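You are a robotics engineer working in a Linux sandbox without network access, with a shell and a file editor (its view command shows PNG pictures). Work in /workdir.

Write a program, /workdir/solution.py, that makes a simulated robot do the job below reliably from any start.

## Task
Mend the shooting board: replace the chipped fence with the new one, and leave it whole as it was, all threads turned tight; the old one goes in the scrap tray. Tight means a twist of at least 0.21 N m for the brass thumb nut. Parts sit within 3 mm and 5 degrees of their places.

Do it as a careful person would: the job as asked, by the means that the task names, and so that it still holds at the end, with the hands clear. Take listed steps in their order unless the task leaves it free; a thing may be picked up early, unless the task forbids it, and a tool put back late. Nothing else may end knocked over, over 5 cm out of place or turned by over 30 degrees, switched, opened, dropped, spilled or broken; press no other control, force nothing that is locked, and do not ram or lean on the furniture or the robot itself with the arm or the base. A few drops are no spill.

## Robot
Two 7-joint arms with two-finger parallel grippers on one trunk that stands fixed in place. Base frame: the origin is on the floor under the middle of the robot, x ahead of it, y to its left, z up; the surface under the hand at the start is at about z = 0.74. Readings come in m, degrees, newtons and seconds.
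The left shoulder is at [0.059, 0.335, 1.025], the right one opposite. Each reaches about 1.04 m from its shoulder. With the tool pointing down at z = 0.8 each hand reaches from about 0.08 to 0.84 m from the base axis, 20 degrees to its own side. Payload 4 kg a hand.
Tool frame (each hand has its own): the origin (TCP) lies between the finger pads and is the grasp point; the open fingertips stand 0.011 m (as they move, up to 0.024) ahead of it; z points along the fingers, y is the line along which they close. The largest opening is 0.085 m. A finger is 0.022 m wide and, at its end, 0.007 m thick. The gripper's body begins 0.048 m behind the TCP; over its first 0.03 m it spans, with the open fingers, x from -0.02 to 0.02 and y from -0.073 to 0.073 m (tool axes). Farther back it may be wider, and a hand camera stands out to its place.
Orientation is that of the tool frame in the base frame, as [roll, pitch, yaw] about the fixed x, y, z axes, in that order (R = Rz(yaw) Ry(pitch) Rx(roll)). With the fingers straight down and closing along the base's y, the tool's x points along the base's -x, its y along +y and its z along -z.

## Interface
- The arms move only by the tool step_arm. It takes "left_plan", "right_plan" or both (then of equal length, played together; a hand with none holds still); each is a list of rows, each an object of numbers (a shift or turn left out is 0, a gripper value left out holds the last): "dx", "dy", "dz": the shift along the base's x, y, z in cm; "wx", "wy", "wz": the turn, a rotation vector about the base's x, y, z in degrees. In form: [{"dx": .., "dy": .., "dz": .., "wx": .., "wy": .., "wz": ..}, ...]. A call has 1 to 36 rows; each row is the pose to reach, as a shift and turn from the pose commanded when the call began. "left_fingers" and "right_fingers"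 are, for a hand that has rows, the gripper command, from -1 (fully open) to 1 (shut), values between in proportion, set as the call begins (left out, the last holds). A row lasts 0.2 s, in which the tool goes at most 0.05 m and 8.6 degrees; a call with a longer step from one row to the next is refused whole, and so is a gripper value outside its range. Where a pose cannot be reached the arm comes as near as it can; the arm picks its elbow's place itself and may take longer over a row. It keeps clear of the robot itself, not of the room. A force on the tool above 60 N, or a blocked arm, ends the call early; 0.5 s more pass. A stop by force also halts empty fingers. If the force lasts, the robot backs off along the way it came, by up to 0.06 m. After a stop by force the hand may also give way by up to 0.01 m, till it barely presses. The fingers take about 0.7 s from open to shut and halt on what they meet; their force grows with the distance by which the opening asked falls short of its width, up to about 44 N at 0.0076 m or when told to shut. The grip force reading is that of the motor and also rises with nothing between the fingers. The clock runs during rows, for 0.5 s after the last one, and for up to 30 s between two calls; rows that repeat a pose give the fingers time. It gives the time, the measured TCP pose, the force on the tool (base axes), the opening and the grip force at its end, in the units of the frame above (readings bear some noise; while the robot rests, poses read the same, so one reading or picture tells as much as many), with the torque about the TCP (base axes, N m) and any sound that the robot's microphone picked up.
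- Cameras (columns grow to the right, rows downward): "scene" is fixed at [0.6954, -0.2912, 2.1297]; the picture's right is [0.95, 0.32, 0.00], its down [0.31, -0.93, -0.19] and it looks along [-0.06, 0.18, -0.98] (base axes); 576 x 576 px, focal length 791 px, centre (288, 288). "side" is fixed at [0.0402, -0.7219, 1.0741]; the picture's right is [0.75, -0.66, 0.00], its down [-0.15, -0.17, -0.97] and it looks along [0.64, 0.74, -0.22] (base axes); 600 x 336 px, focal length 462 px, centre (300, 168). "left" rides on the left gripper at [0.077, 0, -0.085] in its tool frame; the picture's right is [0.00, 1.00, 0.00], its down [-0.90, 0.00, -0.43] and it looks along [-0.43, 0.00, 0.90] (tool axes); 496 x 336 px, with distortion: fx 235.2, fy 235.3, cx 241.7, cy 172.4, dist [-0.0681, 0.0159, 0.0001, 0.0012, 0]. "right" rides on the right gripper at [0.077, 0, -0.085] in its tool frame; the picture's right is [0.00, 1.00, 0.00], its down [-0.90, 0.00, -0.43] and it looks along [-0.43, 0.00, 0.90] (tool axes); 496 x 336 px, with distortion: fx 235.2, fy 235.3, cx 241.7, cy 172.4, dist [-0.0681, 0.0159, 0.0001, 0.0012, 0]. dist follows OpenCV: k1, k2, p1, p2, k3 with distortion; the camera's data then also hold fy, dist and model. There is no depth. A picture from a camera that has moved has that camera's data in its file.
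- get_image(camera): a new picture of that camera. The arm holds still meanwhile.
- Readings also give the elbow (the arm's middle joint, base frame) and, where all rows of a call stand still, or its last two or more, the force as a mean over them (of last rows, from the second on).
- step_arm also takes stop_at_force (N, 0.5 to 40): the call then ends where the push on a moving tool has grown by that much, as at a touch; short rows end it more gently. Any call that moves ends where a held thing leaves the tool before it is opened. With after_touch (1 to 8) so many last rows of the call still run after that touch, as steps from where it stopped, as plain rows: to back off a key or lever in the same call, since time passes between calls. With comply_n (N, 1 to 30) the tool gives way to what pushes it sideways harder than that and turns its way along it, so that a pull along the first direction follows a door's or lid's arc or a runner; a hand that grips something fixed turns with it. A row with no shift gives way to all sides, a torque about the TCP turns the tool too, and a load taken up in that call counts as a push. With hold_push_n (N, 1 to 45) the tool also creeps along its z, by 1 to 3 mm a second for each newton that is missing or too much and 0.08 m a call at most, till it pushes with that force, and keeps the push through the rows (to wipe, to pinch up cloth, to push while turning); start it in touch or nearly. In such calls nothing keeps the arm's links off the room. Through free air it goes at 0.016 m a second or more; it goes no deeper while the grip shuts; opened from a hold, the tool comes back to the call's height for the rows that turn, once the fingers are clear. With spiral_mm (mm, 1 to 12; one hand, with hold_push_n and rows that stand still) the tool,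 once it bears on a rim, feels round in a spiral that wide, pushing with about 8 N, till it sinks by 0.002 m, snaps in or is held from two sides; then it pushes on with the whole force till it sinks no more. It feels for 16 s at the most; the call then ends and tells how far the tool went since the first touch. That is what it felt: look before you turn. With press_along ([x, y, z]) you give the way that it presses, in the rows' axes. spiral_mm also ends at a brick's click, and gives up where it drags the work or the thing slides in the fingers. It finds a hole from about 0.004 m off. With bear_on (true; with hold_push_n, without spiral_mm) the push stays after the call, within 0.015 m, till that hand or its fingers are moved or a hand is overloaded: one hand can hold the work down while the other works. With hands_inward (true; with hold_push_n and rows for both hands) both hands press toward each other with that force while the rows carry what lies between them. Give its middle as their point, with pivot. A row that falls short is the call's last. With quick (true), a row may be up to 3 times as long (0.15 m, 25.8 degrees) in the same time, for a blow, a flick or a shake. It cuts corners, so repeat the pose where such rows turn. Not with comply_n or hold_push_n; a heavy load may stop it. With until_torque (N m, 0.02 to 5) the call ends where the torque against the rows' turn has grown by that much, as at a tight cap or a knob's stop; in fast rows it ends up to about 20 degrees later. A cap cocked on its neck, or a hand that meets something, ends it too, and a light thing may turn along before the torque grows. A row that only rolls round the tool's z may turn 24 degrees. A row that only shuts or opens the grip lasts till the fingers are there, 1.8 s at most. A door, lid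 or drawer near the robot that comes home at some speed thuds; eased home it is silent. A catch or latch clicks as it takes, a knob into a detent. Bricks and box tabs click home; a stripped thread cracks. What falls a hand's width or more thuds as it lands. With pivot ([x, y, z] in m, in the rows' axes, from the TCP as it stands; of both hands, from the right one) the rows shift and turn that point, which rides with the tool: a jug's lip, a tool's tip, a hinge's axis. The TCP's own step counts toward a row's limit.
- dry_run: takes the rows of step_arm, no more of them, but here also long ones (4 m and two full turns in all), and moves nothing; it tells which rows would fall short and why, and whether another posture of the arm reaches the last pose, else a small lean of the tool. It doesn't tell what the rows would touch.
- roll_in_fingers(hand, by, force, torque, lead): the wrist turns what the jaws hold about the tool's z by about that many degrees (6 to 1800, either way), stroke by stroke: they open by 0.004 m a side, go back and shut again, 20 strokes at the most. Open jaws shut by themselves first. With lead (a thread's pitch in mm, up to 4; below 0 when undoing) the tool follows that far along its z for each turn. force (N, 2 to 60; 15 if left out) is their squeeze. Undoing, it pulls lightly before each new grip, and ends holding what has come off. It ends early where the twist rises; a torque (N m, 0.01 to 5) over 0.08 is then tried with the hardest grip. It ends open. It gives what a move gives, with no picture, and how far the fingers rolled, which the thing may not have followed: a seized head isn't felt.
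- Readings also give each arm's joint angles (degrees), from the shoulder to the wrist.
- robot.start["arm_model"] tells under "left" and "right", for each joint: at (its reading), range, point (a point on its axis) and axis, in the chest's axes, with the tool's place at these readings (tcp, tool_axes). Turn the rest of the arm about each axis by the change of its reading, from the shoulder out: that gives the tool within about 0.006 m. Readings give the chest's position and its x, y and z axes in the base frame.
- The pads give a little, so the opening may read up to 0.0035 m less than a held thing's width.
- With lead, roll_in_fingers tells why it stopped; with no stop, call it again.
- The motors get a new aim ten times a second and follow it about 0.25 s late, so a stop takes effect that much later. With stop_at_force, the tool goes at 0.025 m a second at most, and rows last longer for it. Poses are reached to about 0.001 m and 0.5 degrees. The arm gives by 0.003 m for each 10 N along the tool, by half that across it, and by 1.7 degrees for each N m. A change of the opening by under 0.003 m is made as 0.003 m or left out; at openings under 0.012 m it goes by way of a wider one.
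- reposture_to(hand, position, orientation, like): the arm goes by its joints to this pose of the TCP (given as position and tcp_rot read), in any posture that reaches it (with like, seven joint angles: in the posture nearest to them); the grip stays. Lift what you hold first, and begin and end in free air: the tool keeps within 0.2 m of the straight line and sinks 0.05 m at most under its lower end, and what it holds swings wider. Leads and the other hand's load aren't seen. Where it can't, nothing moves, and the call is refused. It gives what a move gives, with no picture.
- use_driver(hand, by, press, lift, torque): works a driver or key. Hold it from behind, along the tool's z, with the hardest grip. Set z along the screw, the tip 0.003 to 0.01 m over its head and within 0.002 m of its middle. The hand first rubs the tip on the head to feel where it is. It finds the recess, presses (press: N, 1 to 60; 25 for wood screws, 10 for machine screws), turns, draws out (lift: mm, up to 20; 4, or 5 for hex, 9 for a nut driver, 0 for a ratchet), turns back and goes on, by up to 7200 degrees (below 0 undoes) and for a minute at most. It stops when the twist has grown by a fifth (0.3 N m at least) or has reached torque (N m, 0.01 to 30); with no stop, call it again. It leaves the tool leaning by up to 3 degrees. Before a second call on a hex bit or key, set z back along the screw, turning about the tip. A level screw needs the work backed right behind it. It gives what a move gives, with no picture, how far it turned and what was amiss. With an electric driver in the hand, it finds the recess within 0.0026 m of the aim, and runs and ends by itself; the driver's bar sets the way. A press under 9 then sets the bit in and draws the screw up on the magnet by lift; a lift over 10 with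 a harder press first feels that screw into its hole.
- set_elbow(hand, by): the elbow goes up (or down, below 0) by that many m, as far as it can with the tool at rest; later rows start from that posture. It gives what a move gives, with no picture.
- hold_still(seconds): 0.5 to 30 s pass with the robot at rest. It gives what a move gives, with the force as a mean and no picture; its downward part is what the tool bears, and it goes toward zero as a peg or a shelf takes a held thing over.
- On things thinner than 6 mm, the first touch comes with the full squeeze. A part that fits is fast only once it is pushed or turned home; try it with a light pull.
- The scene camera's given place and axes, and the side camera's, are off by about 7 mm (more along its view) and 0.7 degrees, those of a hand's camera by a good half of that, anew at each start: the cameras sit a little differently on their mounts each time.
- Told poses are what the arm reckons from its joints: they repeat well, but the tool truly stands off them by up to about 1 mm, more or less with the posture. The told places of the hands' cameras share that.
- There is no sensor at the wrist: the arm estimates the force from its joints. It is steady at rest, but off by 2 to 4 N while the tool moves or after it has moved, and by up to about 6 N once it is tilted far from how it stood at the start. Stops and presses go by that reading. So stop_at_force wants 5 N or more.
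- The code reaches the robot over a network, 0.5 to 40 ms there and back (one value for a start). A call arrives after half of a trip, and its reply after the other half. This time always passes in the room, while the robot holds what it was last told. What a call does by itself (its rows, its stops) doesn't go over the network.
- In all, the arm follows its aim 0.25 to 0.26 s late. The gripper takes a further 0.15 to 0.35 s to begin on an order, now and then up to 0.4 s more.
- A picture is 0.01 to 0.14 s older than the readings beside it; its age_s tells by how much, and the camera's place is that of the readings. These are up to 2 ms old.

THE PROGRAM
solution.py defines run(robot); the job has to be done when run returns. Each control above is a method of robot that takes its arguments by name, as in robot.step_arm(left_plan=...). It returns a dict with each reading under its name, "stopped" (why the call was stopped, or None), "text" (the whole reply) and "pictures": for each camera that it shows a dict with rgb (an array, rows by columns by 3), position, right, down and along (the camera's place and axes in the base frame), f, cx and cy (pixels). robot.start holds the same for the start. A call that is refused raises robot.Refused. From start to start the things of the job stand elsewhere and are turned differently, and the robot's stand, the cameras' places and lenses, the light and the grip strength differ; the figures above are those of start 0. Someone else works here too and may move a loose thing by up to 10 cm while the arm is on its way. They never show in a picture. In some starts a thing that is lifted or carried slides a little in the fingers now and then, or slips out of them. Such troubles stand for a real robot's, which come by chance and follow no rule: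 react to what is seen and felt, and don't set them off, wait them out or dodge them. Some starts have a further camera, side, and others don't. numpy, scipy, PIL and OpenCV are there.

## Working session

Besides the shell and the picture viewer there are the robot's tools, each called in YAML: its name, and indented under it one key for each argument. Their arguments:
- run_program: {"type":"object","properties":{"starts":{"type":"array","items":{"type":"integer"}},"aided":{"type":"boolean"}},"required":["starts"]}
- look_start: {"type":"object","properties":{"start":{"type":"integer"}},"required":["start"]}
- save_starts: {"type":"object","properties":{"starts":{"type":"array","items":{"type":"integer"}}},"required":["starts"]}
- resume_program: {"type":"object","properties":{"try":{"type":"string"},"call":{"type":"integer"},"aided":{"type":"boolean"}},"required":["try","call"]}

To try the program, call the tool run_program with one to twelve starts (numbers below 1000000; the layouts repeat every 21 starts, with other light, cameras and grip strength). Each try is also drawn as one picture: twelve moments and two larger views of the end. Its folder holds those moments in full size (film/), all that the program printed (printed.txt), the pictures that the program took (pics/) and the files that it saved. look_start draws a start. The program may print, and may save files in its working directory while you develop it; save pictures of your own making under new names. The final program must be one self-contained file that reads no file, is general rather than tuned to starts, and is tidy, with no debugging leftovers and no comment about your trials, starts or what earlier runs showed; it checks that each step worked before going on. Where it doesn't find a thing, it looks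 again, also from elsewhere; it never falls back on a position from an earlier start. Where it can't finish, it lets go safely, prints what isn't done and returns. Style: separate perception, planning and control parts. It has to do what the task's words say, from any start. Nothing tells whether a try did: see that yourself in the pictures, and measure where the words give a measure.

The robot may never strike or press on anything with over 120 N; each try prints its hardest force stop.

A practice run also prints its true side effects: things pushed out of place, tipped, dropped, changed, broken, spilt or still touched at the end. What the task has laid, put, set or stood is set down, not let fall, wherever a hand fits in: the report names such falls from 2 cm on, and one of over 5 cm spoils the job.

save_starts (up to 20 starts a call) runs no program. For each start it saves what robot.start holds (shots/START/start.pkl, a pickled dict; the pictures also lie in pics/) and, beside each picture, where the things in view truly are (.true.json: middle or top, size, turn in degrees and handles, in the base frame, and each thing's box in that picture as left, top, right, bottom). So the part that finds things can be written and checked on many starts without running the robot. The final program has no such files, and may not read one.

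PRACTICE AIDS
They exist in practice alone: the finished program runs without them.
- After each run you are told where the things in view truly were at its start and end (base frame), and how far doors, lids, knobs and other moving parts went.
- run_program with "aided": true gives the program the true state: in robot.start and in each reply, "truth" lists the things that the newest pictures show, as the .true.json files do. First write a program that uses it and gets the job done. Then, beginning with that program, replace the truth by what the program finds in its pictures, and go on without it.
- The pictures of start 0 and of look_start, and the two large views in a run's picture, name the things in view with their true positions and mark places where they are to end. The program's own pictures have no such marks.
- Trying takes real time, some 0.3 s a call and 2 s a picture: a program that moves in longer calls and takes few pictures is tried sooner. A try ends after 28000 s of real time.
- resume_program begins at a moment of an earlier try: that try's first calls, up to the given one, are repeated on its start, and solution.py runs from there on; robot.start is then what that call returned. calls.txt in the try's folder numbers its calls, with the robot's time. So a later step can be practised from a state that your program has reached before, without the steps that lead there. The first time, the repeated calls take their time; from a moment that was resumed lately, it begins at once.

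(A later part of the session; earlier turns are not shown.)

run_program:
  starts: [126,127,97,96,135,90,88,93,87,76,80,89]
  aided: true

```text
start 126: the program ran to its end; ended at 545 s after 259 calls; force stops 0; side effects: shoot nut1 on the floor; picture: runs/038_start126/film.png
truly, at the start (base frame, m): new fence middle [0.644, -0.346, 0.752], turned -10.0 degrees; clamping bar middle [0.67, -0.085, 0.803], turned -90.0 degrees; brass thumb nut middle [0.62, -0.085, 0.818], turned -90.0 degrees; brass thumb nut middle [0.72, -0.085, 0.818], turned -90.0 degrees; chipped fence middle [0.67, -0.085, 0.784], turned -90.0 degrees; scrap tray top [0.645, 0.247, 0.746], turned -90.0 degrees; scrap tray middle [0.645, 0.247, 0.756], turned -90.0 degrees; shooting board middle [0.64, -0.015, 0.781], turned -90.0 degrees
truly, at the end (base frame, m): new fence middle [0.644, -0.346, 0.752], turned -10.0 degrees; clamping bar middle [0.671, -0.084, 0.803], turned -90.0 degrees; brass thumb nut middle [0.632, -0.014, 0.78], turned 44.0 degrees; brass thumb nut middle [-0.579, 0.584, 0.014], turned -72.0 degrees; chipped fence middle [0.671, -0.084, 0.784], turned -90.0 degrees; scrap tray top [0.645, 0.247, 0.746], turned -90.0 degrees; scrap tray middle [0.645, 0.247, 0.756], turned -90.0 degrees
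Trouble: the fingers did not close on the nut.
Trouble: the fingers did not close on the nut.
Trouble: the fingers did not close on the nut.
Trouble: the fingers did not close on the nut.
Trouble: the fingers did not close on the nut.
Trouble: the fingers did not close on the nut.
Trouble: the fingers did not close on the nut.
Trouble: the fingers did not close on the nut.
Trouble: the fingers did not close on the nut.
Trouble: the fingers did not close on the nut.
Not done: take off the far nut; take off the clamping bar; take off the chipped fence; lay the chipped fence in the scrap tray; fit the new fence; fit the clamping bar; screw on and tighten the far nut; screw on and tighten the near nut; check the mended board.
sim 545.3 calls 259 real 543

start 127: the program ran to its end; ended at 870 s after 462 calls; force stops 0; side effects: none; picture: runs/038_start127/film.png
truly, at the start (base frame, m): new fence middle [0.751, -0.366, 0.752], turned -26.0 degrees; clamping bar middle [0.67, -0.135, 0.803], turned -90.0 degrees; brass thumb nut middle [0.62, -0.135, 0.818], turned -90.0 degrees; brass thumb nut middle [0.72, -0.135, 0.818], turned -90.0 degrees; chipped fence middle [0.67, -0.135, 0.784], turned -90.0 degrees; scrap tray top [0.645, 0.197, 0.746], turned -90.0 degrees; shooting board middle [0.64, -0.065, 0.781], turned -90.0 degrees; scrap tray middle [0.645, 0.197, 0.756], turned -90.0 degrees
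truly, at the end (base frame, m): new fence middle [0.67, -0.135, 0.784], turned -90.0 degrees; clamping bar middle [0.67, -0.135, 0.803], turned -90.0 degrees; brass thumb nut middle [0.62, -0.135, 0.818], turned 10.0 degrees; brass thumb nut middle [0.72, -0.135, 0.818], turned 10.0 degrees; chipped fence middle [0.645, 0.196, 0.758], turned -90.0 degrees; scrap tray top [0.645, 0.197, 0.746], turned -90.0 degrees; scrap tray middle [0.645, 0.197, 0.756], turned -90.0 degrees
The board is mended.
sim 870.5 calls 462 real 1031

start 97: the program ran to its end; ended at 941 s after 522 calls; force stops 0; side effects: none; picture: runs/038_start97/film.png
truly, at the start (base frame, m): new fence middle [0.597, -0.207, 0.752], turned 91.0 degrees; clamping bar middle [0.67, -0.035, 0.803], turned -90.0 degrees; brass thumb nut middle [0.62, -0.035, 0.818], turned -90.0 degrees; brass thumb nut middle [0.72, -0.035, 0.818], turned -90.0 degrees; chipped fence middle [0.67, -0.035, 0.784], turned -90.0 degrees; scrap tray top [0.645, 0.297, 0.746], turned -90.0 degrees; scrap tray middle [0.645, 0.297, 0.756], turned -90.0 degrees; shooting board middle [0.64, 0.035, 0.781], turned -90.0 degrees
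truly, at the end (base frame, m): new fence middle [0.669, -0.036, 0.784], turned 89.0 degrees; clamping bar middle [0.67, -0.036, 0.803], turned -91.0 degrees; brass thumb nut middle [0.619, -0.036, 0.818], turned 8.0 degrees; brass thumb nut middle [0.719, -0.036, 0.818], turned -103.0 degrees; chipped fence middle [0.645, 0.297, 0.758], turned -90.0 degrees; scrap tray top [0.645, 0.297, 0.746], turned -90.0 degrees; scrap tray middle [0.645, 0.297, 0.756], turned -90.0 degrees
The board is mended.
sim 940.9 calls 522 real 1056

start 96: the program ran to its end; ended at 1140 s after 675 calls; force stops 0; side effects: none; picture: runs/038_start96/film.png
truly, at the start (base frame, m): new fence middle [0.781, -0.425, 0.752], turned -158.0 degrees; clamping bar middle [0.72, -0.185, 0.803], turned -90.0 degrees; brass thumb nut middle [0.67, -0.185, 0.818], turned -90.0 degrees; brass thumb nut middle [0.77, -0.185, 0.818], turned -90.0 degrees; chipped fence middle [0.72, -0.185, 0.784], turned -90.0 degrees; scrap tray top [0.695, 0.147, 0.746], turned -90.0 degrees; scrap tray middle [0.695, 0.147, 0.756], turned -90.0 degrees; shooting board middle [0.69, -0.115, 0.781], turned -90.0 degrees
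truly, at the end (base frame, m): new fence middle [0.72, -0.186, 0.784], turned -90.0 degrees; clamping bar middle [0.72, -0.186, 0.803], turned -90.0 degrees; brass thumb nut middle [0.669, -0.185, 0.818], turned 5.0 degrees; brass thumb nut middle [0.769, -0.186, 0.818], turned 118.0 degrees; chipped fence middle [0.695, 0.146, 0.758], turned -90.0 degrees; scrap tray top [0.695, 0.147, 0.746], turned -90.0 degrees
Trouble: the board has moved.
Trouble: the board has moved.
Trouble: the board has moved.
Trouble: the board has moved.
Trouble: the board has moved.
The board is mended.
sim 1140.4 calls 675 real 1233

start 135: the program ran to its end; ended at 1004 s after 568 calls; force stops 0; side effects: none; picture: runs/038_start135/film.png
truly, at the start (base frame, m): new fence middle [0.553, -0.356, 0.752], turned 20.0 degrees; clamping bar middle [0.72, -0.135, 0.803], turned -90.0 degrees; brass thumb nut middle [0.67, -0.135, 0.818], turned -90.0 degrees; brass thumb nut middle [0.77, -0.135, 0.818], turned -90.0 degrees; chipped fence middle [0.72, -0.135, 0.784], turned -90.0 degrees; scrap tray top [0.695, 0.197, 0.746], turned -90.0 degrees; scrap tray middle [0.695, 0.197, 0.756], turned -90.0 degrees; shooting board middle [0.69, -0.065, 0.781], turned -90.0 degrees
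truly, at the end (base frame, m): new fence middle [0.72, -0.134, 0.784], turned 90.0 degrees; clamping bar middle [0.721, -0.135, 0.803], turned -90.0 degrees; brass thumb nut middle [0.67, -0.135, 0.818], turned 6.0 degrees; brass thumb nut middle [0.77, -0.135, 0.818], turned -2.0 degrees; chipped fence middle [0.695, 0.197, 0.758], turned -90.0 degrees; scrap tray top [0.695, 0.197, 0.746], turned -90.0 degrees; scrap tray middle [0.695, 0.197, 0.756], turned -90.0 degrees
The board is mended.
sim 1003.7 calls 568 real 1128

start 90: the program ran to its end; ended at 972 s after 562 calls; force stops 0; side effects: none; picture: runs/038_start90/film.png
truly, at the start (base frame, m): new fence middle [0.617, -0.373, 0.752], turned 32.0 degrees; clamping bar middle [0.72, -0.135, 0.803], turned -90.0 degrees; brass thumb nut middle [0.67, -0.135, 0.818], turned -90.0 degrees; brass thumb nut middle [0.77, -0.135, 0.818], turned -90.0 degrees; chipped fence middle [0.72, -0.135, 0.784], turned -90.0 degrees; scrap tray top [0.695, 0.197, 0.746], turned -90.0 degrees; scrap tray middle [0.695, 0.197, 0.756], turned -90.0 degrees; shooting board middle [0.69, -0.065, 0.781], turned -90.0 degrees
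truly, at the end (base frame, m): new fence middle [0.719, -0.135, 0.784], turned 89.0 degrees; clamping bar middle [0.721, -0.135, 0.803], turned -90.0 degrees; brass thumb nut middle [0.67, -0.135, 0.818], turned 9.0 degrees; brass thumb nut middle [0.77, -0.135, 0.818], turned -53.0 degrees; chipped fence middle [0.695, 0.197, 0.758], turned -90.0 degrees; scrap tray top [0.695, 0.197, 0.746], turned -90.0 degrees; scrap tray middle [0.695, 0.197, 0.756], turned -90.0 degrees
The board is mended.
sim 972.0 calls 562 real 1115

start 88: the program ran to its end; ended at 878 s after 481 calls; force stops 0; side effects: none; picture: runs/038_start88/film.png
truly, at the start (base frame, m): new fence middle [0.457, -0.234, 0.752], turned -60.0 degrees; clamping bar middle [0.62, -0.035, 0.803], turned -90.0 degrees; brass thumb nut middle [0.57, -0.035, 0.818], turned -90.0 degrees; brass thumb nut middle [0.67, -0.035, 0.818], turned -90.0 degrees; chipped fence middle [0.62, -0.035, 0.784], turned -90.0 degrees; scrap tray top [0.595, 0.297, 0.746], turned -90.0 degrees; scrap tray middle [0.595, 0.297, 0.756], turned -90.0 degrees; shooting board middle [0.59, 0.035, 0.781], turned -90.0 degrees; shooting board leaflet middle [0.851, 0.105, 0.873], turned -96.0 degrees
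truly, at the end (base frame, m): new fence middle [0.62, -0.035, 0.784], turned -90.0 degrees; clamping bar middle [0.62, -0.035, 0.803], turned -90.0 degrees; brass thumb nut middle [0.569, -0.035, 0.818], turned 6.0 degrees; brass thumb nut middle [0.669, -0.036, 0.818], turned 6.0 degrees; chipped fence middle [0.594, 0.296, 0.758], turned -90.0 degrees; scrap tray top [0.595, 0.297, 0.746], turned -90.0 degrees; scrap tray middle [0.595, 0.297, 0.756], turned -90.0 degrees
Trouble: the fingers met something on their way down.
The board is mended.
sim 877.9 calls 481 real 977

start 93: the program ran to its end; ended at 1012 s after 569 calls; force stops 0; side effects: none; picture: runs/038_start93/film.png
truly, at the start (base frame, m): new fence middle [0.553, -0.356, 0.752], turned 20.0 degrees; clamping bar middle [0.72, -0.135, 0.803], turned -90.0 degrees; brass thumb nut middle [0.67, -0.135, 0.818], turned -90.0 degrees; brass thumb nut middle [0.77, -0.135, 0.818], turned -90.0 degrees; chipped fence middle [0.72, -0.135, 0.784], turned -90.0 degrees; scrap tray top [0.695, 0.197, 0.746], turned -90.0 degrees; scrap tray middle [0.695, 0.197, 0.756], turned -90.0 degrees; shooting board middle [0.69, -0.065, 0.781], turned -90.0 degrees
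truly, at the end (base frame, m): new fence middle [0.721, -0.135, 0.784], turned 90.0 degrees; clamping bar middle [0.721, -0.136, 0.803], turned -90.0 degrees; brass thumb nut middle [0.67, -0.135, 0.818], turned 10.0 degrees; brass thumb nut middle [0.77, -0.135, 0.818], turned 2.0 degrees; chipped fence middle [0.696, 0.198, 0.758], turned -90.0 degrees; scrap tray top [0.695, 0.197, 0.746], turned -90.0 degrees; scrap tray middle [0.695, 0.197, 0.756], turned -90.0 degrees
Trouble: the clamping bar left the fingers.
The board is mended.
sim 1012.0 calls 569 real 1086

start 87: the program ran to its end; ended at 1000 s after 578 calls; force stops 0; side effects: none; picture: runs/038_start87/film.png
truly, at the start (base frame, m): new fence middle [0.747, -0.285, 0.752], turned -112.0 degrees; clamping bar middle [0.72, -0.085, 0.803], turned -90.0 degrees; brass thumb nut middle [0.67, -0.085, 0.818], turned -90.0 degrees; brass thumb nut middle [0.77, -0.085, 0.818], turned -90.0 degrees; chipped fence middle [0.72, -0.085, 0.784], turned -90.0 degrees; scrap tray top [0.695, 0.247, 0.746], turned -90.0 degrees; scrap tray middle [0.695, 0.247, 0.756], turned -90.0 degrees; shooting board middle [0.69, -0.015, 0.781], turned -90.0 degrees
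truly, at the end (base frame, m): new fence middle [0.721, -0.085, 0.784], turned -90.0 degrees; clamping bar middle [0.721, -0.085, 0.803], turned -90.0 degrees; brass thumb nut middle [0.671, -0.085, 0.818], turned 11.0 degrees; brass thumb nut middle [0.771, -0.085, 0.818], turned 72.0 degrees; chipped fence middle [0.696, 0.246, 0.758], turned -90.0 degrees; scrap tray top [0.695, 0.247, 0.746], turned -90.0 degrees; scrap tray middle [0.695, 0.247, 0.756], turned -90.0 degrees
The board is mended.
sim 1000.5 calls 578 real 1115

start 76: the program ran to its end; ended at 918 s after 510 calls; force stops 0; side effects: none; picture: runs/038_start76/film.png
truly, at the start (base frame, m): new fence middle [0.597, -0.207, 0.752], turned 91.0 degrees; clamping bar middle [0.67, -0.035, 0.803], turned -90.0 degrees; brass thumb nut middle [0.62, -0.035, 0.818], turned -90.0 degrees; brass thumb nut middle [0.72, -0.035, 0.818], turned -90.0 degrees; chipped fence middle [0.67, -0.035, 0.784], turned -90.0 degrees; scrap tray top [0.645, 0.297, 0.746], turned -90.0 degrees; scrap tray middle [0.645, 0.297, 0.756], turned -90.0 degrees; shooting board middle [0.64, 0.035, 0.781], turned -90.0 degrees
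truly, at the end (base frame, m): new fence middle [0.67, -0.035, 0.784], turned 90.0 degrees; clamping bar middle [0.67, -0.035, 0.803], turned -90.0 degrees; brass thumb nut middle [0.62, -0.035, 0.818], turned 8.0 degrees; brass thumb nut middle [0.72, -0.035, 0.818], turned -91.0 degrees; chipped fence middle [0.645, 0.297, 0.758], turned -90.0 degrees; scrap tray top [0.645, 0.297, 0.746], turned -90.0 degrees; scrap tray middle [0.645, 0.297, 0.756], turned -90.0 degrees
The board is mended.
sim 918.0 calls 510 real 990

start 80: the program ran to its end; ended at 961 s after 508 calls; force stops 0; side effects: none; picture: runs/038_start80/film.png
truly, at the start (base frame, m): new fence middle [0.671, -0.325, 0.752], turned 111.0 degrees; clamping bar middle [0.67, -0.135, 0.803], turned -90.0 degrees; brass thumb nut middle [0.62, -0.135, 0.818], turned -90.0 degrees; brass thumb nut middle [0.72, -0.135, 0.818], turned -90.0 degrees; chipped fence middle [0.67, -0.135, 0.784], turned -90.0 degrees; scrap tray top [0.645, 0.197, 0.746], turned -90.0 degrees; scrap tray middle [0.645, 0.197, 0.756], turned -90.0 degrees; shooting board middle [0.64, -0.065, 0.781], turned -90.0 degrees
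truly, at the end (base frame, m): new fence middle [0.67, -0.135, 0.784], turned 90.0 degrees; clamping bar middle [0.671, -0.135, 0.803], turned 90.0 degrees; brass thumb nut middle [0.62, -0.135, 0.818], turned -48.0 degrees; brass thumb nut middle [0.72, -0.135, 0.818], turned -35.0 degrees; chipped fence middle [0.645, 0.197, 0.758], turned -90.0 degrees; scrap tray top [0.645, 0.197, 0.746], turned -90.0 degrees; scrap tray middle [0.645, 0.197, 0.756], turned -90.0 degrees
Trouble: the clamping bar left the fingers.
The board is mended.
sim 960.8 calls 508 real 1051

start 89: the program ran to its end; ended at 927 s after 521 calls; force stops 0; side effects: none; picture: runs/038_start89/film.png
truly, at the start (base frame, m): new fence middle [0.557, -0.276, 0.752], turned 65.0 degrees; clamping bar middle [0.62, -0.035, 0.803], turned -90.0 degrees; brass thumb nut middle [0.57, -0.035, 0.818], turned -90.0 degrees; brass thumb nut middle [0.67, -0.035, 0.818], turned -90.0 degrees; chipped fence middle [0.62, -0.035, 0.784], turned -90.0 degrees; scrap tray top [0.595, 0.297, 0.746], turned -90.0 degrees; shooting board middle [0.59, 0.035, 0.781], turned -90.0 degrees; scrap tray middle [0.595, 0.297, 0.756], turned -90.0 degrees
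truly, at the end (base frame, m): new fence middle [0.619, -0.036, 0.784], turned 90.0 degrees; clamping bar middle [0.619, -0.036, 0.803], turned -90.0 degrees; brass thumb nut middle [0.57, -0.035, 0.818], turned 19.0 degrees; brass thumb nut middle [0.67, -0.035, 0.818], turned 9.0 degrees; chipped fence middle [0.594, 0.297, 0.758], turned -90.0 degrees; scrap tray top [0.595, 0.297, 0.746], turned -90.0 degrees; scrap tray middle [0.595, 0.297, 0.756], turned -90.0 degrees
Trouble: the thumb nut left the fingers.
The board is mended.
sim 927.2 calls 521 real 1061
```

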